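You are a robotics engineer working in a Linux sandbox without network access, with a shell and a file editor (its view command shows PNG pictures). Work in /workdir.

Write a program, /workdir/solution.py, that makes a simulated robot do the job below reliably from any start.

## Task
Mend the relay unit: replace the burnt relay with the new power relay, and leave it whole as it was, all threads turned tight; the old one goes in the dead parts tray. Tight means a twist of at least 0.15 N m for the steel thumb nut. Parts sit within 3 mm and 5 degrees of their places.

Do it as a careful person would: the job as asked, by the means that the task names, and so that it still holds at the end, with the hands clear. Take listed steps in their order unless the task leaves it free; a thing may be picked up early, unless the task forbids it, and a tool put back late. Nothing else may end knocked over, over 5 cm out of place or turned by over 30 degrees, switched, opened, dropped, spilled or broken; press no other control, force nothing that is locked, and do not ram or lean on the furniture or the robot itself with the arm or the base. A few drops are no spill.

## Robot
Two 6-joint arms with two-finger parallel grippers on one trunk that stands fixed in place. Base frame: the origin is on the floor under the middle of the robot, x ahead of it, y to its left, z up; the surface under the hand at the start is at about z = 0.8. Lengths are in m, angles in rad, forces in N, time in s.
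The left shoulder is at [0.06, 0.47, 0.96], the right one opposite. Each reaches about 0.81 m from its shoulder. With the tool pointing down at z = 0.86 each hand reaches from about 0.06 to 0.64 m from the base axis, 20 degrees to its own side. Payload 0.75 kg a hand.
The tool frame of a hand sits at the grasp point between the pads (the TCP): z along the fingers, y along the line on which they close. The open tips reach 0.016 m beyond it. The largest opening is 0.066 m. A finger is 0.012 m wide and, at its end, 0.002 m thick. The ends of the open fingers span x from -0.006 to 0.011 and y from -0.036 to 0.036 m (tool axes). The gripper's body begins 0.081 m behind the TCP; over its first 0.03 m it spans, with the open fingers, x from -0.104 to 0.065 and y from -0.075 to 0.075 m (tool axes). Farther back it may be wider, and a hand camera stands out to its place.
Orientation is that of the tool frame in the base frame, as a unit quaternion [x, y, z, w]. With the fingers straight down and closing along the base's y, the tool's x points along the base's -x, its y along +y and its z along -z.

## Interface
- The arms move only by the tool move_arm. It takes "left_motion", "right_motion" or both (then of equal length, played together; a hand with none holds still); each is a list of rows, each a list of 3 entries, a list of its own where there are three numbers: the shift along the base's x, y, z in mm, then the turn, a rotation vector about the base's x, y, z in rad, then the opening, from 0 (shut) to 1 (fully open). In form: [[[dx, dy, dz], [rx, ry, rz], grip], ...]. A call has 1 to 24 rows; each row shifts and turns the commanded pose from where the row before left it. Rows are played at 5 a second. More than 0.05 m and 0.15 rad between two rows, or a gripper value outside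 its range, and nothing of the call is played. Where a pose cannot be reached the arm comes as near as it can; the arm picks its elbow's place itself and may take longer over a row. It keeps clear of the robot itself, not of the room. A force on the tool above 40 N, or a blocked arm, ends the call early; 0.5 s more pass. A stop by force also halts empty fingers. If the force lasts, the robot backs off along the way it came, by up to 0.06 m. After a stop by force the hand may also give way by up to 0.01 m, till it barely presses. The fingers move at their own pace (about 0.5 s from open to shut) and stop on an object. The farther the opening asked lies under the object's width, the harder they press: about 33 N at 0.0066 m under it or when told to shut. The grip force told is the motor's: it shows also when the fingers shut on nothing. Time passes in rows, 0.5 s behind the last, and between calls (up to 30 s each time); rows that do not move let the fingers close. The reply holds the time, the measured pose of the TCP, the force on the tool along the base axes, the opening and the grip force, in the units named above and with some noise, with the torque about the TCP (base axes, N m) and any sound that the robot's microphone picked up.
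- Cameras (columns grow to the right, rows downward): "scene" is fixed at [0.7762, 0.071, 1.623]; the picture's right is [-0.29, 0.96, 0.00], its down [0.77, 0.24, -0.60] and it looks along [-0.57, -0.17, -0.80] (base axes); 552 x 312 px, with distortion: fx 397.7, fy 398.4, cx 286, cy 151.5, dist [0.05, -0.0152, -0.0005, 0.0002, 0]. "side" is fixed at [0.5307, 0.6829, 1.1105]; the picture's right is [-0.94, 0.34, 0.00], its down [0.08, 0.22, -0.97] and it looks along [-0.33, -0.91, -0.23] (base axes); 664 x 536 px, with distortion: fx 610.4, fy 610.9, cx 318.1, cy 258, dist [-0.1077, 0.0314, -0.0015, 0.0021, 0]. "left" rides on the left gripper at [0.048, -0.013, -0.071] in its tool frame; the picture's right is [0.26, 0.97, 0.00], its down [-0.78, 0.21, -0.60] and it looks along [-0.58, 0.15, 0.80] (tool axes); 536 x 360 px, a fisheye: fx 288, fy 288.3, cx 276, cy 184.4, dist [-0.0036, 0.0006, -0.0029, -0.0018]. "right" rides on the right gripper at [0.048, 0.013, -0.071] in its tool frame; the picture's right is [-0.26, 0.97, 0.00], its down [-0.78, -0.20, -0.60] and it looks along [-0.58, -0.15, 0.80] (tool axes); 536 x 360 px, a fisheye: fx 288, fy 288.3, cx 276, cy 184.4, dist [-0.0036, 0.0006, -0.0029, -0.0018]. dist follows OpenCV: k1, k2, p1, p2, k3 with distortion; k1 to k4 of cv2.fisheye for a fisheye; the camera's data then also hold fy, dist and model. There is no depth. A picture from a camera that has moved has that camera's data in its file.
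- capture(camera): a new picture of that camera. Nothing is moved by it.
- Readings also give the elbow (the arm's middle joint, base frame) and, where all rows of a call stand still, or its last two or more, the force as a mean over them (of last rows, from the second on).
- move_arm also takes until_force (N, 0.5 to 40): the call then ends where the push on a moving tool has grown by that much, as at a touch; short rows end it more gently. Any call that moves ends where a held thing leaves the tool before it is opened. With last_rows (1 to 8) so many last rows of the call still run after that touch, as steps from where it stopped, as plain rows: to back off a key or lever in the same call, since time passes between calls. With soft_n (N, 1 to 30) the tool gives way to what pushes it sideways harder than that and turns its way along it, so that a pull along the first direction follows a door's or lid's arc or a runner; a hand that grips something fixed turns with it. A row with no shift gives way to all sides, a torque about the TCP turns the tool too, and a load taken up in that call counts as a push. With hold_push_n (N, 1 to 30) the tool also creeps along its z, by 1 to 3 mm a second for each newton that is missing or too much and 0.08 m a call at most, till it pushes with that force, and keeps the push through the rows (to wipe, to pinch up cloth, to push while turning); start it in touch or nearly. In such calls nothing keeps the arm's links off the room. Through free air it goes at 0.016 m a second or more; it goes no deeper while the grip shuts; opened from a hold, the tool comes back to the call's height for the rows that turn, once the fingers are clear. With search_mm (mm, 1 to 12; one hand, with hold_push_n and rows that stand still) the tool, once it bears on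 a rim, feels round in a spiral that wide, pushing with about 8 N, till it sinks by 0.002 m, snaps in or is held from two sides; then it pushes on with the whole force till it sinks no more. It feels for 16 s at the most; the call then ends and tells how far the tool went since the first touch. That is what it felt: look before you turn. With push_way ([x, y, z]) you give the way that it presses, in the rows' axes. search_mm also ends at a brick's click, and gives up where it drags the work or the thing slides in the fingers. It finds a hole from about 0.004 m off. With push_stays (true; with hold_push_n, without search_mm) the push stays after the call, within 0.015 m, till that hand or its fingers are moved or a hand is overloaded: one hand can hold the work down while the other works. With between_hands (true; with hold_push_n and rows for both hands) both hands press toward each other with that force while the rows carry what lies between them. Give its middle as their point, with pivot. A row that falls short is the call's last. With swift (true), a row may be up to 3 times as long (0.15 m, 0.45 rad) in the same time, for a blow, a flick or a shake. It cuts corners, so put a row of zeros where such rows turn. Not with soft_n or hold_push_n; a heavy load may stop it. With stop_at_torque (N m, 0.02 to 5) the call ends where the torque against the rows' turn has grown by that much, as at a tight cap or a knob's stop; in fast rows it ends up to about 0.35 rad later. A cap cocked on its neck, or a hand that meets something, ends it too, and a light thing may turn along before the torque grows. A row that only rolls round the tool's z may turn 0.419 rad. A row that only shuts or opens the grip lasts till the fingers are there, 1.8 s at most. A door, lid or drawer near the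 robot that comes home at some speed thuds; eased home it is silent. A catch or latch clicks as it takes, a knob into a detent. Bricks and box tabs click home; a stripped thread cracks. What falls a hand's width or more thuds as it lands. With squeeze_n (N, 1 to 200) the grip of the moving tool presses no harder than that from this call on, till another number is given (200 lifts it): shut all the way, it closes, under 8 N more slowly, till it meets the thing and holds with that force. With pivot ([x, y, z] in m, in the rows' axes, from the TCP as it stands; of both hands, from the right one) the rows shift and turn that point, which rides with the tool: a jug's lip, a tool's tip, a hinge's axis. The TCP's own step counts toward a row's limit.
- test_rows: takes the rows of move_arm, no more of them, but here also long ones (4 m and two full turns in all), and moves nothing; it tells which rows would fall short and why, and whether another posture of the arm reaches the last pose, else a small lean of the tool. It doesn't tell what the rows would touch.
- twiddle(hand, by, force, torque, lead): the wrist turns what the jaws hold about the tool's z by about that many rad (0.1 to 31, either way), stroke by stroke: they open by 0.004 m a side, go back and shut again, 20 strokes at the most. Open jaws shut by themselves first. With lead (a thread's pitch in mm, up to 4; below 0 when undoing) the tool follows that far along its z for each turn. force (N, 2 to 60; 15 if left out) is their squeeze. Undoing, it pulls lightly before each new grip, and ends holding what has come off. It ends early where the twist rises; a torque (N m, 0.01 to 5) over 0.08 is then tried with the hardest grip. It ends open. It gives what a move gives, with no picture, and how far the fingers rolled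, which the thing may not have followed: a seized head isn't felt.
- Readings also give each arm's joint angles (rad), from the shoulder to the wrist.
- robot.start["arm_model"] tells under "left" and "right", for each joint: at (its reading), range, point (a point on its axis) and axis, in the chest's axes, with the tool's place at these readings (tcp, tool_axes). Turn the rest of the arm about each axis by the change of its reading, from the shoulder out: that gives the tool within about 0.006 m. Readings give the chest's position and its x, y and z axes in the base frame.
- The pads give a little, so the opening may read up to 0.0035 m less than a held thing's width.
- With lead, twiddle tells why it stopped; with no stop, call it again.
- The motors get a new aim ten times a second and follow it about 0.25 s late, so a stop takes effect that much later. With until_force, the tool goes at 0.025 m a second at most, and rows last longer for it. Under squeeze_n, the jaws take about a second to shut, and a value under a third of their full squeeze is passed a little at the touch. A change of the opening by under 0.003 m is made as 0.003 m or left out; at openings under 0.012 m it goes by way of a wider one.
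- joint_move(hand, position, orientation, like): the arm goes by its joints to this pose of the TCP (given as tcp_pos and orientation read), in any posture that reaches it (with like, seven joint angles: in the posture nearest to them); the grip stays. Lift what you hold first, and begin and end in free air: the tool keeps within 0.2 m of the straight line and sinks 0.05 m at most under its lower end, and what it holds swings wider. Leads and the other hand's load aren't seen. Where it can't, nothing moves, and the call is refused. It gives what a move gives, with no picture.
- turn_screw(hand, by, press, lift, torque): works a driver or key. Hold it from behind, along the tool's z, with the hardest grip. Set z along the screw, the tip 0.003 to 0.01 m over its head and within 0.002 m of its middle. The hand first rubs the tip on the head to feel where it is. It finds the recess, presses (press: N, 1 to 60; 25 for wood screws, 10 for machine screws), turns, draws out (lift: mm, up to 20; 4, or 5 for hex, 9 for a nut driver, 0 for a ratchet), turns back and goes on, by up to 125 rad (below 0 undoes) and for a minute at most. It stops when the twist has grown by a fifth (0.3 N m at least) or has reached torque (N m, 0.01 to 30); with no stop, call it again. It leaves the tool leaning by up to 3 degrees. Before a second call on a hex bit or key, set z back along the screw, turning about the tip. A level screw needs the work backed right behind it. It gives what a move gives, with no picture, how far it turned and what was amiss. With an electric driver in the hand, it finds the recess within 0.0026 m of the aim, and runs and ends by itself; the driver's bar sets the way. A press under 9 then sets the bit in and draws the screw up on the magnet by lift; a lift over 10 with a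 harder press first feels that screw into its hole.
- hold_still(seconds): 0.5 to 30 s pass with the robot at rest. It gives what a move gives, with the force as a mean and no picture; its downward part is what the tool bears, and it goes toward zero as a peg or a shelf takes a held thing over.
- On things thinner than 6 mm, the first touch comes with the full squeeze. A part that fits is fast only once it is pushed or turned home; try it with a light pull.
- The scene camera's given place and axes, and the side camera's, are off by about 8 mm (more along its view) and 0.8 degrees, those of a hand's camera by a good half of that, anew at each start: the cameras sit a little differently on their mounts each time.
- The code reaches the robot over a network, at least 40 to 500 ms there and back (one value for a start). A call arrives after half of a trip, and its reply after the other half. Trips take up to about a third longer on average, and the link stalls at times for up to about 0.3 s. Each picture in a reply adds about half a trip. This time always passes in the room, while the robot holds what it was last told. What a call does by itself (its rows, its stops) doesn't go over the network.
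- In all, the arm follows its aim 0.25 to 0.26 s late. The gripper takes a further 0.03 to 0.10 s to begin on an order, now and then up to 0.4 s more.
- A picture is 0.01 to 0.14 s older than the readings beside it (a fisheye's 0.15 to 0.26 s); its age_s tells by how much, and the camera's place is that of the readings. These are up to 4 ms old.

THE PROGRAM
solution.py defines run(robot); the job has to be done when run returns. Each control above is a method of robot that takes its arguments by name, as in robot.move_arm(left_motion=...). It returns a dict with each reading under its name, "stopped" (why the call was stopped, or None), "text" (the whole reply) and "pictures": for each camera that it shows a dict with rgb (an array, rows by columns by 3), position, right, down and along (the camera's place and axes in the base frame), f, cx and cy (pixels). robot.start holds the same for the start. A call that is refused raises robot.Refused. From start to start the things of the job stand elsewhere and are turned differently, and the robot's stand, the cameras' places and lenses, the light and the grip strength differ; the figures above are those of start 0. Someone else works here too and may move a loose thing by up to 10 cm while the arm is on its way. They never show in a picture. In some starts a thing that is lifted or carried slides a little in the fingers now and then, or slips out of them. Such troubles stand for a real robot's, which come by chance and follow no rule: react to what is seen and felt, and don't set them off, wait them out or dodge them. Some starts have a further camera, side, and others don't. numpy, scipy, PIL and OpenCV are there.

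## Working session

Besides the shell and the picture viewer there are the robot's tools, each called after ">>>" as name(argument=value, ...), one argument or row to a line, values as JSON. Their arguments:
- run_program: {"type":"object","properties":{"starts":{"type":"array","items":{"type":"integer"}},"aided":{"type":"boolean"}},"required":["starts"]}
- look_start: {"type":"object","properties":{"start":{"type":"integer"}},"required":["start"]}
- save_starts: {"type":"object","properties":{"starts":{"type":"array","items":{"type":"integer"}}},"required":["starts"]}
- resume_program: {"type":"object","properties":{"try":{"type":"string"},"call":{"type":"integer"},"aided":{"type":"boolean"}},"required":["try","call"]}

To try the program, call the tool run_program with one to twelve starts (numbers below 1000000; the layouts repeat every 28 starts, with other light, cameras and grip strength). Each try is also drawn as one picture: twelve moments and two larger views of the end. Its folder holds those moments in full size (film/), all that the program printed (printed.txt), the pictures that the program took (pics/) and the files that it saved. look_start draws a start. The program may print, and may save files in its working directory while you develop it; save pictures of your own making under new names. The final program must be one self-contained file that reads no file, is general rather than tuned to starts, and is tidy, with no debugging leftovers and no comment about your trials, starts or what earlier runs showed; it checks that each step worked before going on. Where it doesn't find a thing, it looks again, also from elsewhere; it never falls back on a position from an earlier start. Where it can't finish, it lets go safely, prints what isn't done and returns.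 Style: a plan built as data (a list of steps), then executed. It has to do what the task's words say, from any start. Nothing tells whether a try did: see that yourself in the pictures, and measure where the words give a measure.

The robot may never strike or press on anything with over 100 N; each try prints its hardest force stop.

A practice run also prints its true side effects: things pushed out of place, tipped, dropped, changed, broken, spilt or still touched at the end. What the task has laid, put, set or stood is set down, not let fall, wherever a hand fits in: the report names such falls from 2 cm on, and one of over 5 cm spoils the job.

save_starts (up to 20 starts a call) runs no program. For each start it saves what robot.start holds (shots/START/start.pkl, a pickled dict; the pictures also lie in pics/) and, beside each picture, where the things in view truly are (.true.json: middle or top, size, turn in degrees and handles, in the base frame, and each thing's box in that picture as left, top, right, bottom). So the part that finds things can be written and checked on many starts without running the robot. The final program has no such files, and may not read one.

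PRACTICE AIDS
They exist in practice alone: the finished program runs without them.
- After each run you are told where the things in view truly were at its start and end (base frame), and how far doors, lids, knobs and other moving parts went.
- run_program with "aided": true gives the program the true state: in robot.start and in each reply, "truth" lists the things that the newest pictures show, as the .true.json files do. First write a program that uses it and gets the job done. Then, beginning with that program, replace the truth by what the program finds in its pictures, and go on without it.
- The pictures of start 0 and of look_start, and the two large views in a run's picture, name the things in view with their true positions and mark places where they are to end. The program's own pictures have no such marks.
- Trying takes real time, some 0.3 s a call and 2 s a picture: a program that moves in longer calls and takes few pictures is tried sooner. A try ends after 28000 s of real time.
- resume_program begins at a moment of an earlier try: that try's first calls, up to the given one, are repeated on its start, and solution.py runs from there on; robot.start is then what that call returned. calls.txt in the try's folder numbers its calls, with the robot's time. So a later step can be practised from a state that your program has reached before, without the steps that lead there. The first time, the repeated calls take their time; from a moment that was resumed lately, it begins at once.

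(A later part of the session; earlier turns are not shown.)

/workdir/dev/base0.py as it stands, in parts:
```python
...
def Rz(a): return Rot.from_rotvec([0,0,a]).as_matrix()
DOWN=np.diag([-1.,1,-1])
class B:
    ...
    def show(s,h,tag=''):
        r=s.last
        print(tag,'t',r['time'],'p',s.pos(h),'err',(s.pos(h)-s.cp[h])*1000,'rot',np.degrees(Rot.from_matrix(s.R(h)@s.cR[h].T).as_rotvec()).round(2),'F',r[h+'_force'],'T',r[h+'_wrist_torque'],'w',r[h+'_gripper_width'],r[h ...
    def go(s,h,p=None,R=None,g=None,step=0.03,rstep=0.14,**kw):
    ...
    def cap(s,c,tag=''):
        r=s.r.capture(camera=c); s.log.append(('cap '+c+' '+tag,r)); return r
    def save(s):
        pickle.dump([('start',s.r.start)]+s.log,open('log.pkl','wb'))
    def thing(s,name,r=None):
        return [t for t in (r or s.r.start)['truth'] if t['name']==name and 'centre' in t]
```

View /workdir/v/a.png

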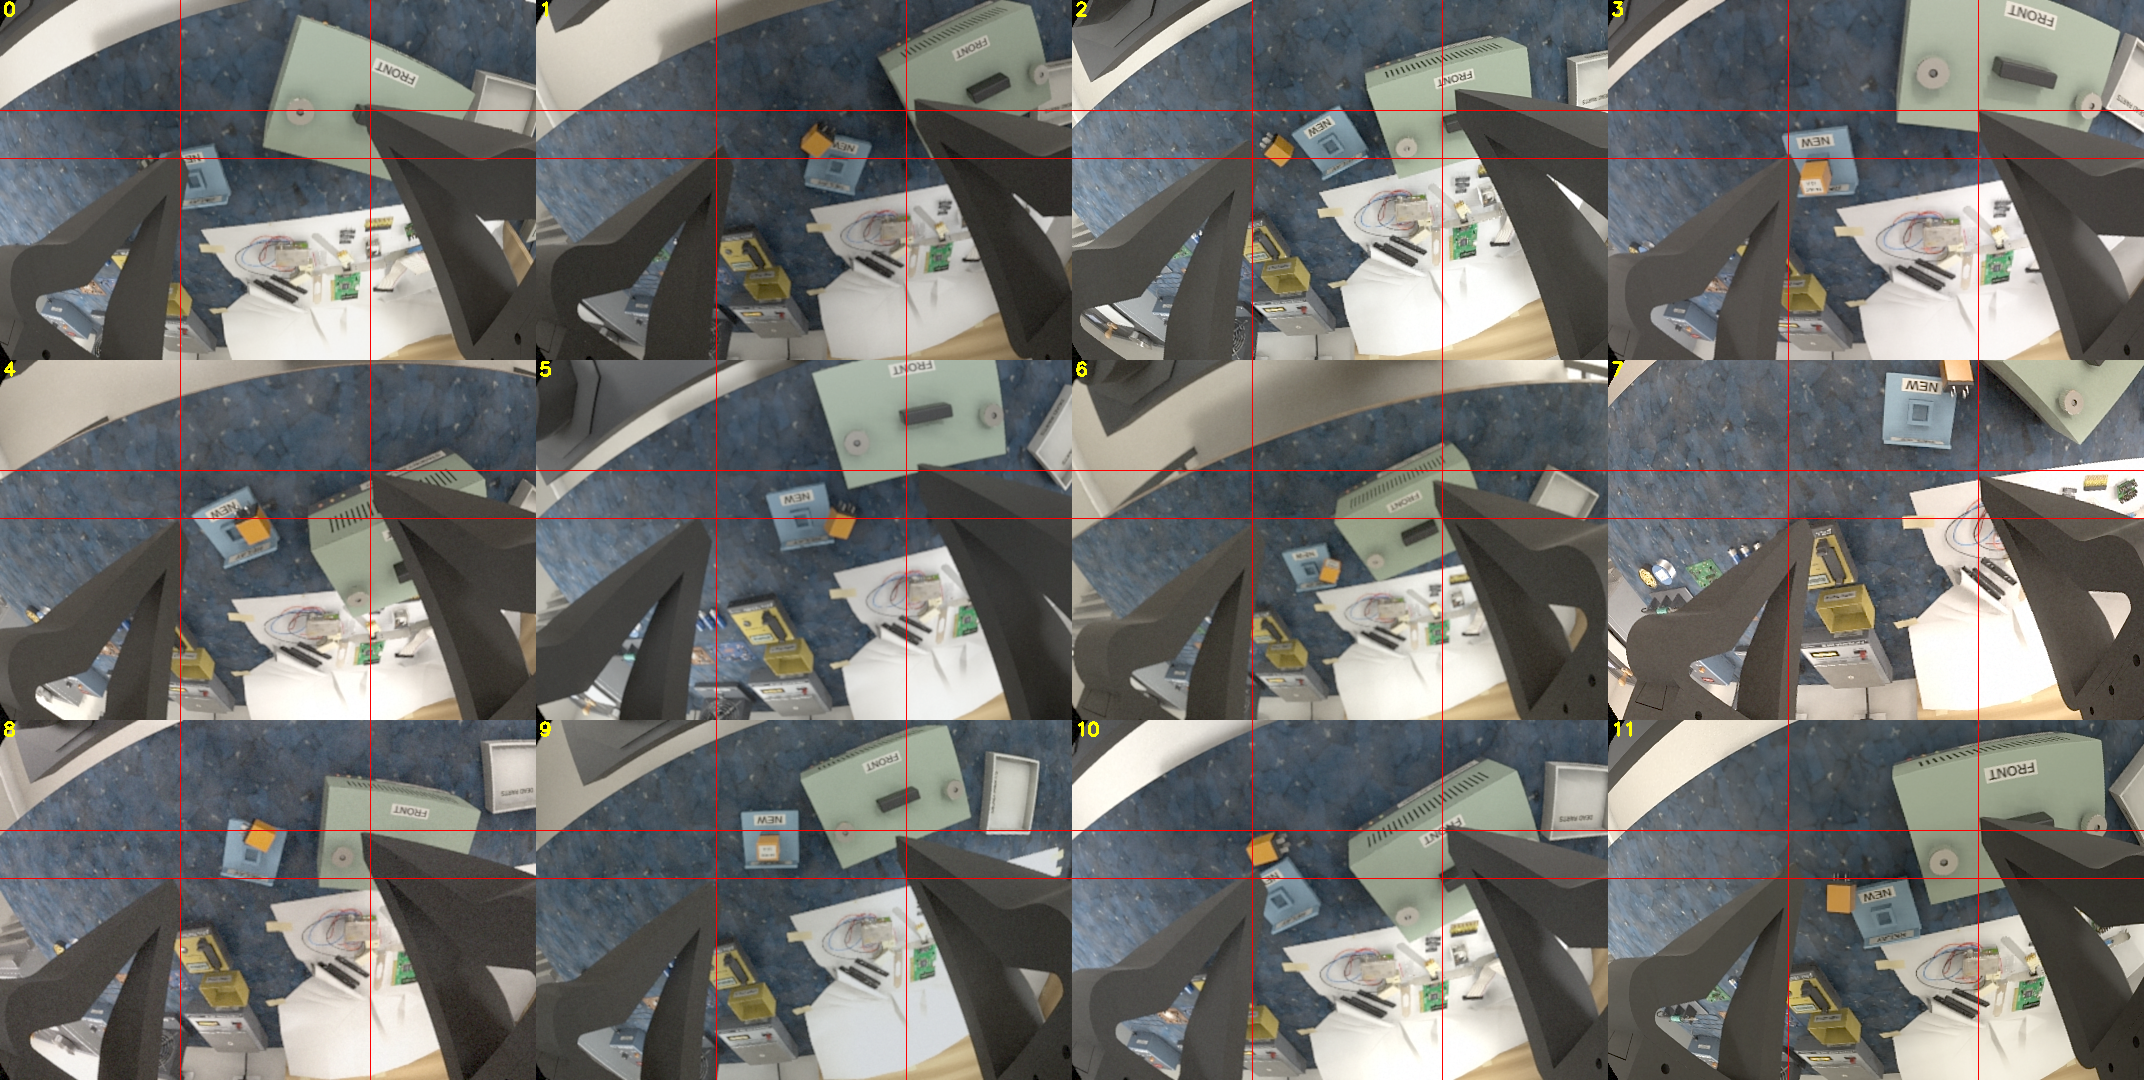

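```bash
cd /workdir; cat dev/base0.py > solution.py; cat >> solution.py <<'E'
def run(robot):
    b=B(robot)
    u=b.thing('relay unit')[0]
    c=np.array(u['centre']); yaw=np.radians(u['yaw']+90); Ru=Rz(yaw)
    for h,o,sg in (('right','left',-1),('left','right',1)):
        b.go(o,[0.33,-sg*0.33,1.08],DOWN)
        def at(x,y,z,rv=(0,0,0)):
            b.go(h,np.r_[c[:2],0]+Ru@[x,y,z],Ru@Rot.from_rotvec(np.radians(rv)).as_matrix()@DOWN); b.go(h); b.show(h); b.cap(h)
        at(-0.03,0,1.03)
        at(-0.035,0,0.95)
        for g in (0.6,0.3,0.0,1.0):
            b.go(h,g=g); b.go(h); b.cap(h,'g%.2f'%g)
        at(-0.02,0,1.0,(0,0,45)); at(-0.02,0,1.0,(0,0,90)); at(-0.02,0,1.0,(0,0,0)); at(-0.02,0,1.0,(0,0,-45)); at(-0.02,0,1.0,(0,0,-90))
        at(-0.02,0,1.0,(20,0,0)); at(-0.02,0,1.0,(-20,0,0)); at(-0.02,0,1.0,(0,20,0)); at(-0.02,0,1.0,(0,-20,0))
        at(-0.02,0.08,0.98); at(-0.02,-0.08,0.98); at(-0.08,0,0.98); at(0.02,0,1.05)
    b.save()
E
```

```text
(no output)
```

>>> run_program(
  starts=[0,1,2,4,5,7],
  aided=true,
)

```text
start 0: the program ran to its end; ended at 133 s after 116 calls; force stops 0; side effects: none; picture: runs/005_start0/film.png
truly, at the start (base frame, m): relay unit middle [0.378, -0.079, 0.849], turned -116.0 degrees; unit cover middle [0.378, -0.079, 0.864], turned -116.0 degrees; power relay middle [0.435, -0.355, 0.817], turned 99.0 degrees; steel thumb nut middle [0.42, -0.021, 0.892], turned -116.0 degrees; steel thumb nut middle [0.358, -0.147, 0.892], turned -116.0 degrees; dead parts tray top [0.424, 0.144, 0.804], turned -100.0 degrees; dead parts tray middle [0.424, 0.144, 0.812], turned -100.0 degrees; relay holder middle [0.46, -0.3, 0.814], turned -90.0 degrees; 20-pin memory chip marked 006 middle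 [0.604, -0.1, 0.805], turned -102.0 degrees; 20-pin memory chip marked 005 middle [0.614, -0.101, 0.805], turned -112.0 degrees; edge connector adapter middle [0.6, -0.049, 0.804], turned -95.0 degrees; tin signal modulator middle [0.628, -0.193, 0.813], turned -98.0 degrees; 16-pin memory chip middle [0.628, -0.104, 0.805], turned -98.0 degrees; red wire middle [0.631, -0.217, 0.803]; orange wire middle [0.639, -0.216, 0.805]; blue wire middle [0.64, -0.231, 0.804]
truly, at the end (base frame, m): relay unit middle [0.378, -0.079, 0.849], turned -116.0 degrees; unit cover middle [0.378, -0.079, 0.864], turned -116.0 degrees; power relay middle [0.435, -0.355, 0.817], turned 99.0 degrees; steel thumb nut middle [0.42, -0.021, 0.892], turned -116.0 degrees; steel thumb nut middle [0.358, -0.147, 0.892], turned -116.0 degrees; dead parts tray top [0.424, 0.144, 0.804], turned -100.0 degrees; dead parts tray middle [0.424, 0.144, 0.812], turned -100.0 degrees; relay holder middle [0.46, -0.3, 0.814], turned -90.0 degrees; edge connector adapter middle [0.6, -0.049, 0.804], turned -95.0 degrees; jumper board middle [0.617, 0.017, 0.811], turned -73.0 degrees; 20-pin memory chip marked 006 middle [0.604, -0.1, 0.805], turned -102.0 degrees; 20-pin memory chip marked 005 middle [0.614, -0.101, 0.805], turned -112.0 degrees; clear relay middle [0.648, -0.058, 0.812], turned -83.0 degrees; 16-pin memory chip middle [0.628, -0.104, 0.805], turned -98.0 degrees; printer port bracket middle [0.677, 0.028, 0.813], turned -82.0 degrees; slot cover middle [0.647, -0.128, 0.805], turned -59.0 degrees
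truly, parts that move: chip tester power switch slides from 0 (shut) to 12 (open) mm: 0 at the start, 0 to 0 on the way, 0 at the end; cell contact slider slides from 0 (shut) to 7 (open) mm: 0 at the start, 0 to 0 on the way, 0 at the end; test socket lid turns from 0 (shut) to 105 (open) degrees: -0 at the start, -0 to -0 on the way, -0 at the end; cell tester load key slides from 0 (shut) to 2 (open) mm: -0 at the start, -0 to -0 on the way, -0 at the end
, -0.11] w 0.066 0.1 q [1.005, 0.789, 0.0, 0.524, -0.005, 1.827, 1.414] None []
 t 94.2 p [0.3555 0.0112 1.0069] err [-4.5241 81.4326  6.9   ] rot [ 1.54 -0.52  4.65] F [-5.9, 11.3, -4.8] T [-0.1, 0.03, -0.11] w 0.066 0.0 q [1.005, 0.846, 0.0, 0.41, -0.021, 1.902, 2.197] None []
 t 99.0 p [0.3533 0.0091 1.0069] err [-6.7241 79.3326  6.9   ] rot [-0.09  0.61  5.27] F [-8.9, 13.1, -4.9] T [-0.09, 0.01, 0.04] w 0.066 0.0 q [1.0, 0.817, 0.0, 0.468, 0.01, 1.861, 0.639] None []
 t 102.4 p [0.3536 0.0089 1.0078] err [-6.4241 79.1326  7.8   ] rot [0.25 1.93 5.49] F [-8.2, 10.6, -4.9] T [-0.03, -0.07, 0.1] w 0.066 0.0 q [0.995, 0.867, 0.0, 0.368, 0.028, 1.927, -0.141] None []
 t 105.9 p [0.3543 0.0092 1.0061] err [-5.7241 79.4326  6.1   ] rot [0.83 2.14 5.38] F [1.5, -3.2, 1.7] T [0.01, 0.04, 0.12] w 0.066 0.0 q [0.993, 0.915, 0.0, 0.283, 0.026, 1.977, -0.927] None []
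 t 109.6 p [0.3565 0.0117 1.0073] err [-3.5241 81.9326  7.3   ] rot [ -5.31  10.85 -39.64] F [0.0, 0.0, 0.4] T [-0.07, -0.03, -0.12] w 0.066 0.1 q [1.054, 0.949, 0.0, 0.216, -0.175, 2.018, -0.178] None []
 t 113.1 p [0.3548 0.0103 0.9967] err [-5.2241 80.5326 -3.3   ] rot [-16.18 -12.39 -34.28] F [9.3, -10.4, 1.8] T [0.1, 0.01, 0.05] w 0.066 0.0 q [0.833, 0.499, 0.0, 1.157, 0.496, 1.274, -0.386] None []
 t 116.2 p [0.3565 0.0134 1.0068] err [-3.5241 83.6326  6.8   ] rot [-28.01   0.23 -33.38] F [-4.6, 5.7, -0.3] T [-0.11, -0.03, -0.03] w 0.066 0.0 q [0.873, 0.942, 0.0, 0.265, 0.372, 2.0, -0.094] None []
 t 119.6 p [0.3555 0.012  0.9978] err [-4.5241 82.2326 -2.2   ] rot [ -2.4 -11.1 -42.4] F [4.6, -6.9, 0.1] T [-0.01, 0.02, -0.05] w 0.066 0.1 q [0.998, 0.321, 0.0, 1.433, -0.005, 0.869, -0.216] None []
 t 122.4 p [0.3878 0.0874 0.9858] err [-7.2938 85.7291  5.8   ] rot [-16.19  -5.42 -40.12] F [-5.5, 3.9, -0.4] T [0.1, -0.02, 0.05] w 0.066 0.1 q [0.778, 0.377, 0.0, 1.328, 0.225, 1.244, -0.433] None []
 t 125.9 p [ 0.3183 -0.0576  0.9861] err [-6.6544 84.5361  6.1   ] rot [-15.96  -5.47 -40.39] F [-8.5, 13.2, -4.7] T [-0.08, -0.05, -0.11] w 0.066 0.1 q [1.066, 0.7, 0.0, 0.784, 0.147, 1.41, -0.103] None []
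 t 129.0 p [0.3004 0.0375 0.9809] err [-5.6965 81.4303  0.9   ] rot [-15.62  -5.06 -40.08] F [6.0, -9.2, 1.0] T [0.1, 0.01, 0.08] w 0.066 0.1 q [1.0, 0.328, 0.0, 1.417, 0.175, 1.169, -0.209] None []
 t 132.3 p [ 0.3882 -0.0061  1.0526] err [-7.7759 81.6674  2.6   ] rot [-16.14  -5.68 -40.44] F [1.2, -1.8, 2.1] T [0.1, -0.02, -0.05] w 0.066 0.0 q [0.904, 0.799, 0.0, 0.368, 0.187, 1.744, -0.208] None []

start 1: the program ran to its end; ended at 103 s after 116 calls; force stops 0; side effects: none; picture: runs/005_start1/film.png
truly, at the start (base frame, m): relay unit middle [0.416, -0.08, 0.849], turned -72.0 degrees; unit cover middle [0.416, -0.08, 0.864], turned -72.0 degrees; power relay middle [0.477, -0.278, 0.822], turned 36.0 degrees; steel thumb nut middle [0.405, -0.01, 0.892], turned -72.0 degrees; steel thumb nut middle [0.449, -0.143, 0.892], turned -72.0 degrees; dead parts tray top [0.474, 0.116, 0.804], turned -84.0 degrees; dead parts tray middle [0.474, 0.116, 0.812], turned -84.0 degrees; relay holder middle [0.528, -0.267, 0.814], turned -118.0 degrees; jumper board middle [0.667, 0.017, 0.811], turned -73.0 degrees; edge connector adapter middle [0.65, -0.048, 0.804], turned -95.0 degrees; 20-pin memory chip marked 006 middle [0.654, -0.099, 0.805], turned -102.0 degrees; 20-pin memory chip marked 005 middle [0.664, -0.1, 0.805], turned -112.0 degrees; clear relay middle [0.698, -0.058, 0.812], turned -83.0 degrees; tin signal modulator middle [0.678, -0.193, 0.813], turned -98.0 degrees; 16-pin memory chip middle [0.678, -0.104, 0.805], turned -98.0 degrees; red wire middle [0.681, -0.217, 0.803]
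truly, at the end (base frame, m): relay unit middle [0.416, -0.08, 0.849], turned -72.0 degrees; unit cover middle [0.416, -0.08, 0.864], turned -72.0 degrees; power relay middle [0.477, -0.278, 0.822], turned 36.0 degrees; steel thumb nut middle [0.405, -0.01, 0.892], turned -72.0 degrees; steel thumb nut middle [0.449, -0.143, 0.892], turned -72.0 degrees; dead parts tray top [0.474, 0.116, 0.804], turned -84.0 degrees; dead parts tray middle [0.474, 0.116, 0.812], turned -84.0 degrees; relay holder middle [0.528, -0.267, 0.814], turned -118.0 degrees; jumper board middle [0.667, 0.017, 0.811], turned -73.0 degrees; edge connector adapter middle [0.65, -0.048, 0.804], turned -95.0 degrees; 20-pin memory chip marked 006 middle [0.654, -0.099, 0.805], turned -102.0 degrees; 20-pin memory chip marked 005 middle [0.664, -0.1, 0.805], turned -112.0 degrees; clear relay middle [0.698, -0.058, 0.812], turned -83.0 degrees; 16-pin memory chip middle [0.678, -0.104, 0.805], turned -98.0 degrees; printer port bracket middle [0.727, 0.028, 0.813], turned -82.0 degrees; cell contact slider middle [0.65, -0.459, 0.839], slid to 0.0 (shut 0.0, open 0.007)
truly, parts that move: chip tester power switch slides from 0 (shut) to 12 (open) mm: 0 at the start, 0 to 0 on the way, 0 at the end; cell contact slider slides from 0 (shut) to 7 (open) mm: 0 at the start, 0 to 0 on the way, 0 at the end
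, 1.819, 1.934] None []
 t 73.2 p [0.3789 0.0384 1.0148] err [-18.0789 124.5803  14.8   ] rot [ 2.12 -0.4  -5.66] F [2.7, -2.9, 2.9] T [0.1, 0.05, -0.09] w 0.0657 0.0 q [0.944, 0.778, 0.0, 0.515, -0.028, 1.873, 2.721] None []
 t 77.1 p [0.3774 0.037  1.0051] err [-19.5789 123.1803   5.1   ] rot [ 0.55  0.2  -5.26] F [10.0, -15.5, 4.2] T [0.11, -0.03, 0.12] w 0.0657 0.0 q [0.939, 0.737, 0.0, 0.623, -0.003, 1.792, 1.159] None []
 t 79.9 p [0.3773 0.0383 1.0069] err [-19.6789 124.4803   6.9   ] rot [ 0.04  1.17 -5.16] F [-0.9, -1.0, -1.7] T [-0.12, -0.02, 0.09] w 0.0657 0.1 q [0.932, 0.737, 0.0, 0.618, 0.016, 1.801, 0.374] None []
 t 82.6 p [0.3762 0.0386 1.0144] err [-20.7789 124.7803  14.4   ] rot [ 0.15  2.16 -5.25] F [-10.0, 12.7, -5.1] T [-0.03, -0.1, 0.13] w 0.0657 0.0 q [0.929, 0.763, 0.0, 0.545, 0.028, 1.859, -0.412] None []
 t 84.9 p [0.3783 0.0421 1.0154] err [-18.6789 128.2803  15.4   ] rot [-15.35   9.59 -68.32] F [-2.2, 6.0, -0.9] T [-0.12, -0.05, -0.16] w 0.0657 0.0 q [0.953, 0.908, 0.0, 0.264, -0.065, 2.051, 0.024] None []
 t 87.8 p [0.3771 0.0389 1.007 ] err [-19.8789 125.0803   7.    ] rot [ -0.44 -34.51 -60.96] F [5.9, -7.8, 0.8] T [0.09, 0.09, -0.06] w 0.0657 0.0 q [0.869, 0.262, 0.0, 1.515, 0.253, 0.817, -0.134] None []
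 t 90.2 p [0.3755 0.0413 1.013 ] err [-21.4789 127.4803  13.    ] rot [-29.3  -20.56 -60.27] F [-3.0, 2.4, -0.5] T [0.02, 0.04, -0.11] w 0.0657 0.1 q [0.794, 0.559, 0.0, 0.965, 0.387, 1.525, -0.047] None []
 t 92.7 p [0.3781 0.0412 1.0071] err [-18.8789 127.3803   7.1   ] rot [ 15.71  -5.28 -68.81] F [6.3, -8.7, 2.2] T [0.11, 0.09, -0.04] w 0.0657 0.0 q [1.045, 0.394, 0.0, 1.265, -0.333, 1.173, 0.182] None []
 t 94.9 p [0.3533 0.1141 0.9875] err [-18.9575 124.1958   7.5   ] rot [ -7.67 -13.2  -68.48] F [5.7, -6.4, 0.4] T [0.12, 0.04, 0.09] w 0.0657 0.1 q [0.852, 0.206, 0.0, 1.567, 0.075, 1.129, -0.059] None []
 t 97.7 p [ 0.4036 -0.0318  0.9903] err [-18.1002 130.4649  10.3   ] rot [ -7.66 -13.33 -68.63] F [-8.8, 12.6, -4.6] T [-0.1, -0.02, -0.1] w 0.0657 0.0 q [0.956, 0.883, 0.0, 0.419, 0.042, 1.59, 0.072] None []
 t 100.1 p [0.3229 0.0225 0.9874] err [-17.0155 127.2214   7.4   ] rot [ -7.35 -12.91 -68.5 ] F [6.6, -10.3, 2.2] T [0.07, 0.11, -0.07] w 0.0657 0.1 q [1.031, 0.403, 0.0, 1.272, 0.023, 1.223, 0.136] None []
 t 102.6 p [0.4133 0.053  1.0614] err [-21.7211 126.8197  11.4   ] rot [ -7.65 -13.32 -68.11] F [-9.9, 10.3, -5.4] T [-0.03, -0.06, 0.16] w 0.0657 0.0 q [0.841, 0.545, 0.0, 0.796, 0.07, 1.559, -0.031] None []

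start 2: the program ran to its end; ended at 101 s after 116 calls; force stops 0; side effects: none; picture: runs/005_start2/film.png
truly, at the start (base frame, m): relay unit middle [0.401, -0.111, 0.849], turned -87.0 degrees; unit cover middle [0.401, -0.111, 0.864], turned -87.0 degrees; power relay middle [0.412, -0.357, 0.814], turned -66.0 degrees; steel thumb nut middle [0.409, -0.041, 0.892], turned -87.0 degrees; steel thumb nut middle [0.416, -0.181, 0.892], turned -87.0 degrees; dead parts tray top [0.431, 0.167, 0.804], turned -86.0 degrees; dead parts tray middle [0.431, 0.167, 0.812], turned -86.0 degrees; jumper board middle [0.567, 0.017, 0.811], turned -73.0 degrees; relay holder middle [0.43, -0.279, 0.814], turned -76.0 degrees; edge connector adapter middle [0.55, -0.048, 0.804], turned -95.0 degrees; 20-pin memory chip marked 006 middle [0.554, -0.099, 0.805], turned -102.0 degrees; printer port bracket middle [0.627, 0.028, 0.813], turned -82.0 degrees; clear relay middle [0.598, -0.058, 0.812], turned -83.0 degrees; 20-pin memory chip marked 005 middle [0.564, -0.1, 0.805], turned -112.0 degrees; 16-pin memory chip middle [0.578, -0.104, 0.805], turned -98.0 degrees; ribbon cable middle [0.669, 0.014, 0.818], its own corners [[0.633, 0.049, 0.807], [0.64, 0.016, 0.806], [0.742, -0.038, 0.804], [0.754, -0.006, 0.805]], 73% lying open
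truly, at the end (base frame, m): relay unit middle [0.401, -0.111, 0.849], turned -87.0 degrees; unit cover middle [0.401, -0.111, 0.864], turned -87.0 degrees; power relay middle [0.412, -0.357, 0.814], turned -66.0 degrees; steel thumb nut middle [0.409, -0.041, 0.892], turned -87.0 degrees; steel thumb nut middle [0.416, -0.181, 0.892], turned -87.0 degrees; dead parts tray top [0.431, 0.167, 0.804], turned -86.0 degrees; relay holder middle [0.43, -0.279, 0.814], turned -76.0 degrees; dead parts tray middle [0.431, 0.167, 0.812], turned -86.0 degrees; jumper board middle [0.567, 0.017, 0.811], turned -73.0 degrees; edge connector adapter middle [0.55, -0.048, 0.804], turned -95.0 degrees; 20-pin memory chip marked 006 middle [0.554, -0.099, 0.805], turned -102.0 degrees; clear relay middle [0.598, -0.058, 0.812], turned -83.0 degrees; 20-pin memory chip marked 005 middle [0.564, -0.1, 0.805], turned -112.0 degrees; 16-pin memory chip middle [0.578, -0.104, 0.805], turned -98.0 degrees; printer port bracket middle [0.627, 0.028, 0.813], turned -82.0 degrees; cell contact slider middle [0.55, -0.459, 0.839], slid to 0.0 (shut 0.0, open 0.007)
truly, parts that move: test socket lid turns from 0 (shut) to 105 (open) degrees: -0 at the start, -0 to -0 on the way, -0 at the end; chip tester power switch slides from 0 (shut) to 12 (open) mm: 0 at the start, 0 to 0 on the way, 0 at the end; cell contact slider slides from 0 (shut) to 7 (open) mm: 0 at the start, 0 to 0 on the way, 0 at the end; sprung cell contact slides from 0 (shut) to 4 (open) mm: -0 at the start, -0 to -0 on the way, -0 at the end; cell tester load key slides from 0 (shut) to 2 (open) mm: -0 at the start, -0 to -0 on the way, -0 at the end
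6, 0.0, 0.483, -0.017, 1.869, 1.787] None []
 t 72.7 p [0.3658 0.0227 1.0132] err [-15.2274 134.7467  13.2   ] rot [ 1.95 -0.27 -1.54] F [-0.8, 0.8, 0.7] T [0.03, 0.1, -0.1] w 0.066 0.0 q [0.979, 0.836, 0.0, 0.41, -0.024, 1.918, 2.566] None []
 t 76.6 p [0.3665 0.0227 1.0055] err [-14.5274 134.7467   5.5   ] rot [ 1.02  0.49 -0.59] F [-4.9, 5.8, -3.8] T [-0.04, -0.15, 0.1] w 0.066 0.1 q [0.97, 0.801, 0.0, 0.503, -0.002, 1.857, 1.012] None []
 t 79.3 p [0.3662 0.023  1.0123] err [-14.8274 135.0467  12.3   ] rot [ 0.16  1.04 -0.56] F [-7.8, 9.1, -3.7] T [0.05, -0.02, 0.1] w 0.066 0.2 q [0.965, 0.803, 0.0, 0.475, 0.014, 1.876, 0.225] None []
 t 82.0 p [0.3668 0.023  1.0144] err [-14.2274 135.0467  14.4   ] rot [ 0.27  1.95 -0.57] F [-7.6, 10.7, -4.2] T [-0.07, -0.13, 0.08] w 0.066 0.1 q [0.96, 0.846, 0.0, 0.386, 0.024, 1.934, -0.562] None []
 t 84.2 p [0.3695 0.0241 1.0014] err [-11.5274 136.1467   1.4   ] rot [-13.67  14.34 -71.04] F [6.4, -9.4, -0.5] T [0.03, 0.09, -0.1] w 0.066 0.0 q [0.983, 0.915, 0.0, 0.3, -0.054, 1.991, -0.253] None []
 t 86.8 p [0.3666 0.0239 1.0043] err [-14.4274 135.9467   4.3   ] rot [-11.58 -34.45 -63.37] F [6.6, -9.1, 1.4] T [0.14, 0.06, 0.0] w 0.066 0.1 q [0.834, 0.321, 0.0, 1.447, 0.473, 0.92, -0.567] None []
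 t 89.1 p [0.365  0.0256 1.0129] err [-16.0274 137.6467  12.9   ] rot [-36.32 -13.22 -62.62] F [-10.9, 10.6, -3.7] T [-0.06, -0.15, -0.05] w 0.066 0.1 q [0.815, 0.663, 0.0, 0.791, 0.431, 1.663, -0.293] None []
 t 91.7 p [0.3675 0.0242 1.0043] err [-13.5274 136.2467   4.3   ] rot [ 12.8   -9.63 -72.31] F [6.6, -10.7, 1.1] T [0.11, 0.08, -0.01] w 0.066 0.0 q [1.03, 0.368, 0.0, 1.314, -0.197, 1.054, -0.173] None []
 t 93.8 p [0.3643 0.104  0.9886] err [-12.5405 136.1564   8.6   ] rot [-12.6  -11.39 -71.27] F [7.2, -7.4, -0.6] T [0.02, -0.12, 0.09] w 0.066 0.0 q [0.808, 0.267, 0.0, 1.482, 0.18, 1.178, -0.443] None []
 t 96.5 p [ 0.3712 -0.0525  0.9896] err [-14.0143 139.4371   9.6   ] rot [-12.48 -11.64 -71.68] F [-6.3, 11.1, -2.9] T [-0.1, 0.0, -0.09] w 0.066 0.2 q [0.995, 0.864, 0.0, 0.464, 0.12, 1.56, -0.199] None []
 t 98.8 p [0.3102 0.0229 0.9846] err [-10.9096 138.0869   4.6   ] rot [-11.99 -11.12 -71.09] F [6.8, -10.4, 1.6] T [0.12, 0.09, 0.03] w 0.066 0.0 q [1.018, 0.379, 0.0, 1.323, 0.119, 1.197, -0.209] None []
 t 101.3 p [0.4083 0.0269 1.062 ] err [-12.6726 136.8533  12.    ] rot [-12.84 -11.77 -71.15] F [-11.2, 11.3, -6.4] T [-0.02, -0.09, 0.12] w 0.066 0.0 q [0.848, 0.665, 0.0, 0.586, 0.161, 1.655, -0.318] None []

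start 4: the program ran to its end; ended at 102 s after 116 calls; force stops 0; side effects: none; picture: runs/005_start4/film.png
truly, at the start (base frame, m): relay unit middle [0.49, -0.139, 0.849], turned -70.0 degrees; unit cover middle [0.49, -0.139, 0.864], turned -70.0 degrees; power relay middle [0.461, -0.309, 0.822], turned 107.0 degrees; steel thumb nut middle [0.478, -0.069, 0.892], turned -70.0 degrees; steel thumb nut middle [0.525, -0.201, 0.892], turned -70.0 degrees; dead parts tray top [0.524, 0.102, 0.804], turned -115.0 degrees; relay holder middle [0.476, -0.334, 0.814], turned -73.0 degrees; dead parts tray middle [0.524, 0.102, 0.812], turned -115.0 degrees; jumper board middle [0.667, -0.033, 0.811], turned -73.0 degrees; edge connector adapter middle [0.65, -0.099, 0.804], turned -95.0 degrees; 20-pin memory chip marked 006 middle [0.654, -0.15, 0.805], turned -102.0 degrees; tin signal modulator middle [0.678, -0.243, 0.813], turned -98.0 degrees; 20-pin memory chip marked 005 middle [0.664, -0.151, 0.805], turned -112.0 degrees; red wire middle [0.681, -0.267, 0.803]; orange wire middle [0.689, -0.266, 0.805]; 16-pin memory chip middle [0.678, -0.154, 0.805], turned -98.0 degrees
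truly, at the end (base frame, m): relay unit middle [0.49, -0.139, 0.849], turned -70.0 degrees; unit cover middle [0.49, -0.139, 0.864], turned -70.0 degrees; power relay middle [0.461, -0.309, 0.822], turned 107.0 degrees; steel thumb nut middle [0.478, -0.069, 0.892], turned -70.0 degrees; steel thumb nut middle [0.525, -0.201, 0.892], turned -70.0 degrees; dead parts tray top [0.524, 0.102, 0.804], turned -115.0 degrees; dead parts tray middle [0.524, 0.102, 0.812], turned -115.0 degrees; relay holder middle [0.476, -0.334, 0.814], turned -73.0 degrees; jumper board middle [0.667, -0.033, 0.811], turned -73.0 degrees; chip tester power switch middle [0.667, 0.294, 0.845], slid to 0.0 (shut 0.0, open 0.012); edge connector adapter middle [0.65, -0.099, 0.804], turned -95.0 degrees; printer port bracket middle [0.727, -0.022, 0.813], turned -82.0 degrees; clear relay middle [0.698, -0.108, 0.812], turned -83.0 degrees; 20-pin memory chip marked 006 middle [0.654, -0.15, 0.805], turned -102.0 degrees; 20-pin memory chip marked 005 middle [0.664, -0.151, 0.805], turned -112.0 degrees; chip tester test key middle [0.668, 0.362, 0.84], slid to -0.0 (shut 0.0, open 0.002)
truly, parts that move: chip tester power switch slides from 0 (shut) to 12 (open) mm: 0 at the start, 0 to 0 on the way, 0 at the end; chip tester test key slides from 0 (shut) to 2 (open) mm: -0 at the start, -0 to -0 on the way, -0 at the end; cell contact slider slides from 0 (shut) to 7 (open) mm: 0 at the start, 0 to 0 on the way, 0 at the end; test socket lid turns from 0 (shut) to 105 (open) degrees: -0 at the start, -0 to -0 on the way, -0 at the end
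.0, 0.586, -0.016, 1.84, 1.819] None []
 t 72.2 p [0.4106 0.0699 1.0254] err [-60.6061 215.7404  25.4   ] rot [ 1.97  0.02 -9.45] F [-2.2, 1.6, -0.1] T [-0.08, -0.02, -0.1] w 0.0659 0.1 q [0.86, 0.761, 0.0, 0.508, -0.024, 1.895, 2.608] None []
 t 76.1 p [0.4107 0.068  1.0154] err [-60.5061 213.8404  15.4   ] rot [ 0.51  0.44 -8.86] F [6.8, -8.2, 1.2] T [0.0, -0.11, 0.09] w 0.0659 0.1 q [0.853, 0.728, 0.0, 0.607, 0.0, 1.819, 1.045] None []
 t 79.0 p [0.4094 0.0701 1.021 ] err [-61.8061 215.9404  21.    ] rot [-0.09  1.19 -8.72] F [-1.8, 0.8, -1.2] T [0.07, 0.1, 0.08] w 0.0659 0.0 q [0.846, 0.726, 0.0, 0.588, 0.017, 1.841, 0.262] None []
 t 81.7 p [0.4095 0.07   1.0247] err [-61.7061 215.8404  24.7   ] rot [-0.24  1.85 -8.88] F [-6.7, 7.1, -4.3] T [-0.07, 0.02, 0.12] w 0.0659 0.0 q [0.843, 0.747, 0.0, 0.538, 0.026, 1.878, -0.525] None []
 t 84.0 p [0.4119 0.0733 1.0236] err [-59.3061 219.1404  23.6   ] rot [-15.56   9.78 -71.79] F [-3.1, 6.0, -0.9] T [-0.11, -0.02, -0.11] w 0.0659 0.1 q [0.869, 0.892, 0.0, 0.267, -0.072, 2.061, -0.091] None []
 t 86.8 p [0.4085 0.07   1.0161] err [-62.7061 215.8404  16.1   ] rot [  1.47 -35.9  -64.31] F [7.9, -7.8, 2.2] T [0.12, 0.1, 0.05] w 0.0659 0.0 q [0.771, 0.248, 0.0, 1.504, 0.291, 0.857, -0.272] None []
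 t 89.3 p [0.407  0.0716 1.0236] err [-64.2061 217.4404  23.6   ] rot [-29.21 -22.33 -63.72] F [-6.5, 3.9, -2.8] T [0.05, -0.09, -0.04] w 0.0659 0.1 q [0.71, 0.559, 0.0, 0.93, 0.391, 1.574, -0.143] None []
 t 91.9 p [0.4113 0.0718 1.0154] err [-59.9061 217.6404  15.4   ] rot [ 17.16  -4.46 -72.02] F [6.5, -7.6, 2.2] T [0.12, 0.11, -0.02] w 0.0659 0.2 q [0.953, 0.37, 0.0, 1.272, -0.307, 1.173, 0.056] None []
 t 94.0 p [0.3833 0.1454 0.9995] err [-60.5445 216.065   19.5   ] rot [ -7.06 -13.72 -72.  ] F [6.2, -6.8, 0.6] T [0.01, -0.03, 0.07] w 0.0659 0.1 q [0.75, 0.19, 0.0, 1.55, 0.094, 1.168, -0.192] None []
 t 97.2 p [ 0.438  -0.001   1.0029] err [-60.5678 220.0158  22.9   ] rot [ -6.66 -13.91 -72.26] F [-7.3, 9.7, -3.1] T [-0.1, -0.08, -0.08] w 0.0659 0.0 q [0.878, 0.892, 0.0, 0.358, 0.051, 1.646, -0.03] None []
 t 99.5 p [0.3533 0.0519 0.9957] err [-61.5246 218.2616  15.7   ] rot [ -6.52 -13.25 -72.24] F [7.3, -8.7, 2.2] T [0.06, 0.07, -0.09] w 0.0659 0.0 q [0.946, 0.374, 0.0, 1.292, 0.037, 1.239, 0.019] None []
 t 102.0 p [0.4454 0.0857 1.0719] err [-63.3939 217.8596  21.9   ] rot [ -6.8  -13.81 -71.9 ] F [-11.0, 9.6, -6.3] T [-0.04, -0.1, 0.11] w 0.0659 0.1 q [0.754, 0.552, 0.0, 0.745, 0.082, 1.606, -0.147] None []

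start 5: the program ran to its end; ended at 114 s after 116 calls; force stops 0; side effects: none; picture: runs/005_start5/film.png
truly, at the start (base frame, m): relay unit middle [0.288, -0.027, 0.849], turned -91.0 degrees; unit cover middle [0.288, -0.027, 0.864], turned -91.0 degrees; power relay middle [0.415, -0.142, 0.818], turned 48.0 degrees; steel thumb nut middle [0.301, 0.043, 0.892], turned -91.0 degrees; steel thumb nut middle [0.299, -0.097, 0.892], turned -91.0 degrees; dead parts tray top [0.375, 0.235, 0.804], turned -46.0 degrees; dead parts tray middle [0.375, 0.235, 0.812], turned -46.0 degrees; relay holder middle [0.4, -0.194, 0.814], turned -96.0 degrees; edge connector adapter middle [0.55, 0.102, 0.804], turned -95.0 degrees; jumper board middle [0.567, 0.167, 0.811], turned -73.0 degrees; 20-pin memory chip marked 006 middle [0.554, 0.051, 0.805], turned -102.0 degrees; 20-pin memory chip marked 005 middle [0.564, 0.05, 0.805], turned -112.0 degrees; clear relay middle [0.598, 0.092, 0.812], turned -83.0 degrees; 16-pin memory chip middle [0.578, 0.046, 0.805], turned -98.0 degrees; printer port bracket middle [0.627, 0.178, 0.813], turned -82.0 degrees; slot cover middle [0.597, 0.022, 0.805], turned -59.0 degrees
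truly, at the end (base frame, m): relay unit middle [0.288, -0.027, 0.849], turned -91.0 degrees; unit cover middle [0.288, -0.027, 0.864], turned -91.0 degrees; power relay middle [0.415, -0.142, 0.818], turned 48.0 degrees; steel thumb nut middle [0.301, 0.043, 0.892], turned -91.0 degrees; steel thumb nut middle [0.299, -0.097, 0.892], turned -91.0 degrees; dead parts tray top [0.375, 0.235, 0.804], turned -46.0 degrees; relay holder middle [0.4, -0.194, 0.814], turned -96.0 degrees; cell contact slider middle [0.55, -0.309, 0.839], slid to 0.0 (shut 0.0, open 0.007); cell tester load key middle [0.568, -0.359, 0.828], slid to -0.0 (shut 0.0, open 0.002); 20-pin memory chip marked 006 middle [0.554, 0.051, 0.805], turned -102.0 degrees; tin signal modulator middle [0.578, -0.043, 0.813], turned -98.0 degrees; 20-pin memory chip marked 005 middle [0.564, 0.05, 0.805], turned -112.0 degrees; dead parts tray middle [0.375, 0.235, 0.812], turned -46.0 degrees; cell tester middle [0.58, -0.335, 0.821], turned -90.0 degrees; red wire middle [0.581, -0.067, 0.803]; edge connector adapter middle [0.55, 0.102, 0.804], turned -95.0 degrees
truly, parts that move: chip tester power switch slides from 0 (shut) to 12 (open) mm: 0 at the start, 0 to 0 on the way, 0 at the end; chip tester test key slides from 0 (shut) to 2 (open) mm: -0 at the start, -0 to -0 on the way, -0 at the end; cell contact slider slides from 0 (shut) to 7 (open) mm: 0 at the start, 0 to 0 on the way, 0 at the end; test socket lid turns from 0 (shut) to 105 (open) degrees: -0 at the start, -0 to -0 on the way, -0 at the end; cell tester load key slides from 0 (shut) to 2 (open) mm: -0 at the start, -0 to -0 on the way, -0 at the end
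185, 0.73, 0.0, 0.663, -0.017, 1.763, 1.934] None []
 t 80.7 p [ 0.2658 -0.0254  0.9973] err [-2.203  1.251 -2.7  ] rot [ 2.18 -0.42 -0.94] F [-6.8, 15.5, -4.7] T [-0.09, -0.01, -0.12] w 0.0659 0.0 q [1.185, 0.754, 0.0, 0.62, -0.021, 1.801, 2.717] None []
 t 84.9 p [ 0.2671 -0.0267  0.9867] err [ -0.903  -0.049 -13.3  ] rot [1.38 0.1  0.43] F [2.4, -7.0, 0.8] T [0.08, 0.05, 0.09] w 0.0659 0.0 q [1.178, 0.738, 0.0, 0.682, -0.007, 1.744, 1.166] None []
 t 87.9 p [ 0.2672 -0.0271  0.9888] err [ -0.803  -0.449 -11.2  ] rot [ 0.76  0.92 -0.05] F [0.5, -2.8, -1.0] T [-0.06, -0.02, 0.06] w 0.0659 0.1 q [1.173, 0.738, 0.0, 0.675, 0.01, 1.747, 0.37] None []
 t 90.9 p [ 0.2668 -0.0258  0.9972] err [-1.203  0.851 -2.8  ] rot [0.66 1.29 0.35] F [-1.7, 3.3, -1.3] T [0.13, -0.01, 0.09] w 0.0659 0.1 q [1.169, 0.74, 0.0, 0.646, 0.017, 1.775, -0.41] None []
 t 93.9 p [ 0.2702 -0.0234  0.997 ] err [ 2.197  3.251 -3.   ] rot [ -9.52  10.03 -51.36] F [-2.5, 5.9, -0.6] T [-0.11, 0.0, -0.13] w 0.0659 0.0 q [1.206, 0.932, 0.0, 0.288, -0.113, 2.032, 0.229] None []
 t 96.8 p [ 0.2663 -0.0262  0.9887] err [ -1.703   0.451 -11.3  ] rot [ -9.48 -24.51 -45.6 ] F [4.8, -10.9, 0.4] T [0.14, 0.03, 0.04] w 0.0659 0.0 q [1.103, 0.309, 0.0, 1.492, 0.269, 0.848, 0.066] None []
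 t 99.5 p [ 0.2655 -0.0235  0.9964] err [-2.503  3.151 -3.6  ] rot [-26.42  -7.83 -45.21] F [-7.5, 13.5, -4.1] T [-0.09, -0.15, -0.02] w 0.0659 0.1 q [1.047, 0.632, 0.0, 0.883, 0.353, 1.597, 0.178] None []
 t 102.3 p [ 0.2693 -0.0248  0.9877] err [  1.297   1.851 -12.3  ] rot [  9.14  -7.97 -51.97] F [3.8, -10.2, 1.2] T [0.08, 0.05, -0.02] w 0.0659 0.1 q [1.285, 0.421, 0.0, 1.286, -0.346, 1.138, 0.421] None []
 t 104.7 p [0.2693 0.0547 0.9729] err [-0.0992  1.3631 -7.1   ] rot [ -9.57  -8.23 -51.31] F [4.8, -8.5, 0.1] T [-0.04, -0.08, 0.07] w 0.0659 0.0 q [1.082, 0.25, 0.0, 1.548, 0.052, 1.138, 0.147] None []
 t 107.8 p [ 0.2688 -0.1019  0.9748] err [ 2.1931  4.7388 -5.2   ] rot [ -9.58  -8.35 -51.72] F [-4.4, 11.0, -2.5] T [-0.07, 0.01, -0.06] w 0.0659 0.1 q [1.215, 0.951, 0.0, 0.335, 0.019, 1.642, 0.295] None []
 t 110.6 p [ 0.2089 -0.0231  0.9683] err [  0.8878   2.5038 -11.7   ] rot [ -9.09  -7.75 -51.54] F [3.6, -12.4, 0.7] T [0.1, 0.07, -0.1] w 0.0659 0.1 q [1.274, 0.428, 0.0, 1.292, 0.009, 1.222, 0.351] None []
 t 113.4 p [ 0.3068 -0.0243  1.0444] err [-1.197  3.049 -5.6  ] rot [ -9.57  -7.99 -51.21] F [-8.1, 12.6, -6.5] T [-0.08, -0.06, 0.1] w 0.0659 0.0 q [1.089, 0.602, 0.0, 0.747, 0.049, 1.587, 0.18] None []

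start 7: the program ran to its end; ended at 126 s after 116 calls; force stops 0; side effects: none; picture: runs/005_start7/film.png
truly, at the start (base frame, m): relay unit middle [0.349, -0.061, 0.849], turned -48.0 degrees; unit cover middle [0.349, -0.061, 0.864], turned -48.0 degrees; power relay middle [0.38, -0.2, 0.822], turned -100.0 degrees; steel thumb nut middle [0.311, -0.001, 0.892], turned -48.0 degrees; steel thumb nut middle [0.405, -0.106, 0.892], turned -48.0 degrees; dead parts tray top [0.414, 0.18, 0.804], turned -94.0 degrees; dead parts tray middle [0.414, 0.18, 0.812], turned -94.0 degrees; relay holder middle [0.411, -0.247, 0.814], turned -108.0 degrees; cell contact slider middle [0.55, -0.409, 0.839], slid to 0.0 (shut 0.0, open 0.007); jumper board middle [0.567, 0.067, 0.811], turned -73.0 degrees; edge connector adapter middle [0.55, 0.002, 0.804], turned -95.0 degrees; tin signal modulator middle [0.578, -0.143, 0.813], turned -98.0 degrees; red wire middle [0.581, -0.167, 0.803]; blue wire middle [0.59, -0.181, 0.804]; orange wire middle [0.589, -0.166, 0.805]; black wire middle [0.602, -0.184, 0.808]
truly, at the end (base frame, m): relay unit middle [0.349, -0.061, 0.849], turned -48.0 degrees; unit cover middle [0.349, -0.061, 0.864], turned -48.0 degrees; power relay middle [0.38, -0.2, 0.822], turned -100.0 degrees; steel thumb nut middle [0.311, -0.001, 0.892], turned -48.0 degrees; steel thumb nut middle [0.405, -0.106, 0.892], turned -48.0 degrees; dead parts tray top [0.414, 0.18, 0.804], turned -94.0 degrees; dead parts tray middle [0.414, 0.18, 0.812], turned -94.0 degrees; relay holder middle [0.411, -0.247, 0.814], turned -108.0 degrees; edge connector adapter middle [0.55, 0.002, 0.804], turned -95.0 degrees;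 jumper board middle [0.567, 0.067, 0.811], turned -73.0 degrees; 20-pin memory chip marked 006 middle [0.554, -0.049, 0.805], turned -102.0 degrees; 20-pin memory chip marked 005 middle [0.564, -0.05, 0.805], turned -112.0 degrees; clear relay middle [0.598, -0.008, 0.812], turned -83.0 degrees; cell contact slider middle [0.55, -0.409, 0.839], slid to 0.0 (shut 0.0, open 0.007); 16-pin memory chip middle [0.578, -0.054, 0.805], turned -98.0 degrees; printer port bracket middle [0.627, 0.078, 0.813], turned -82.0 degrees
truly, parts that move: cell contact slider slides from 0 (shut) to 7 (open) mm: 0 at the start, 0 to 0 on the way, 0 at the end; chip tester power switch slides from 0 (shut) to 12 (open) mm: 0 at the start, 0 to 0 on the way, 0 at the end; chip tester test key slides from 0 (shut) to 2 (open) mm: -0 at the start, -0 to -0 on the way, -0 at the end; cell tester load key slides from 0 (shut) to 2 (open) mm: -0 at the start, -0 to -0 on the way, -0 at the end; test socket lid turns from 0 (shut) to 105 (open) degrees: -0 at the start, -0 to -0 on the way, -0 at the end
0 q [1.044, 0.733, 0.0, 0.614, -0.024, 1.819, 2.393] None []
 t 89.9 p [0.3336 0.0115 1.0098] err [-0.5371 85.8826  9.8   ] rot [  2.35   0.47 -16.17] F [-9.3, 13.9, -5.4] T [-0.05, -0.1, -0.09] w 0.066 0.1 q [1.04, 0.764, 0.0, 0.557, -0.021, 1.857, 3.056] None []
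 t 94.5 p [0.3337 0.0097 1.0004] err [-0.4371 84.0826  0.4   ] rot [  1.52   0.21 -15.62] F [5.1, -9.8, 0.8] T [0.13, 0.02, 0.06] w 0.066 0.0 q [1.038, 0.74, 0.0, 0.635, -0.014, 1.791, 1.497] None []
 t 97.8 p [0.3332 0.011  1.0015] err [-0.9371 85.3826  1.5   ] rot [  0.71   0.9  -15.75] F [-4.3, 5.8, -4.3] T [-0.07, -0.04, 0.08] w 0.066 0.1 q [1.031, 0.723, 0.0, 0.663, 0.005, 1.777, 0.705] None []
 t 101.3 p [0.3338 0.0109 1.009 ] err [-0.3371 85.2826  9.    ] rot [ -0.21   1.23 -15.5 ] F [0.5, -1.6, 1.1] T [0.08, 0.06, 0.08] w 0.066 0.0 q [1.026, 0.724, 0.0, 0.632, 0.019, 1.796, -0.079] None []
 t 104.2 p [0.3369 0.0152 1.0097] err [ 2.7629 89.5826  9.7   ] rot [-18.6    5.05 -81.72] F [-4.3, 7.4, -1.4] T [-0.09, -0.01, -0.08] w 0.066 0.1 q [1.033, 0.906, 0.0, 0.288, -0.026, 2.044, 0.3] None []
 t 107.4 p [0.3375 0.0134 1.0021] err [ 3.3629 87.7826  2.1   ] rot [ 19.53 -36.04 -73.47] F [5.5, -9.5, 1.0] T [0.16, 0.09, -0.03] w 0.066 0.0 q [1.094, 0.26, 0.0, 1.536, -0.262, 0.794, 0.515] None []
 t 110.3 p [0.3328 0.0151 1.0085] err [-1.3371 89.4826  8.5   ] rot [-19.72 -34.89 -73.54] F [-7.9, 8.8, -2.8] T [-0.02, -0.06, 0.11] w 0.066 0.0 q [0.93, 0.4, 0.0, 1.239, 0.288, 1.218, 0.206] None []
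 t 113.5 p [0.3344 0.0164 1.0081] err [ 0.2629 90.7826  8.1   ] rot [ 22.24   2.98 -81.48] F [-3.5, 11.9, -3.3] T [-0.04, 0.04, -0.14] w 0.066 0.0 q [1.19, 0.518, 0.0, 1.068, -0.45, 1.443, 0.452] None []
 t 116.2 p [0.2816 0.0722 0.9854] err [ 0.9933 87.131   5.4   ] rot [  1.24 -16.2  -82.35] F [3.9, -9.3, 0.7] T [0.11, 0.03, 0.07] w 0.066 0.1 q [1.114, 0.194, 0.0, 1.593, -0.126, 1.126, 0.44] None []
 t 119.5 p [ 0.3846 -0.0452  0.9859] err [-3.0676 88.6342  5.9   ] rot [  0.73 -16.26 -82.46] F [-8.6, 12.4, -4.5] T [-0.04, -0.06, 0.09] w 0.066 0.0 q [1.038, 0.89, 0.0, 0.424, -0.089, 1.585, 0.309] None []
 t 122.5 p [ 0.2921 -0.0257  0.9784] err [ 2.5516 88.8304 -1.6   ] rot [  1.3  -15.64 -82.82] F [5.7, -13.6, 2.0] T [0.1, 0.07, -0.09] w 0.066 0.1 q [1.178, 0.536, 0.0, 1.086, -0.131, 1.306, 0.48] None []
 t 125.6 p [0.3645 0.0391 1.0459] err [ 0.6371 86.7174 -4.1   ] rot [  1.1  -14.76 -82.47] F [-0.7, 0.0, -5.0] T [-0.02, -0.08, 0.06] w 0.066 0.0 q [0.984, 0.456, 0.0, 0.991, -0.077, 1.471, 0.269] None []
```

```bash
cd /workdir; ls runs
```

```text
003_start3
005_start0
005_start1
005_start2
005_start4
005_start5
005_start7
```

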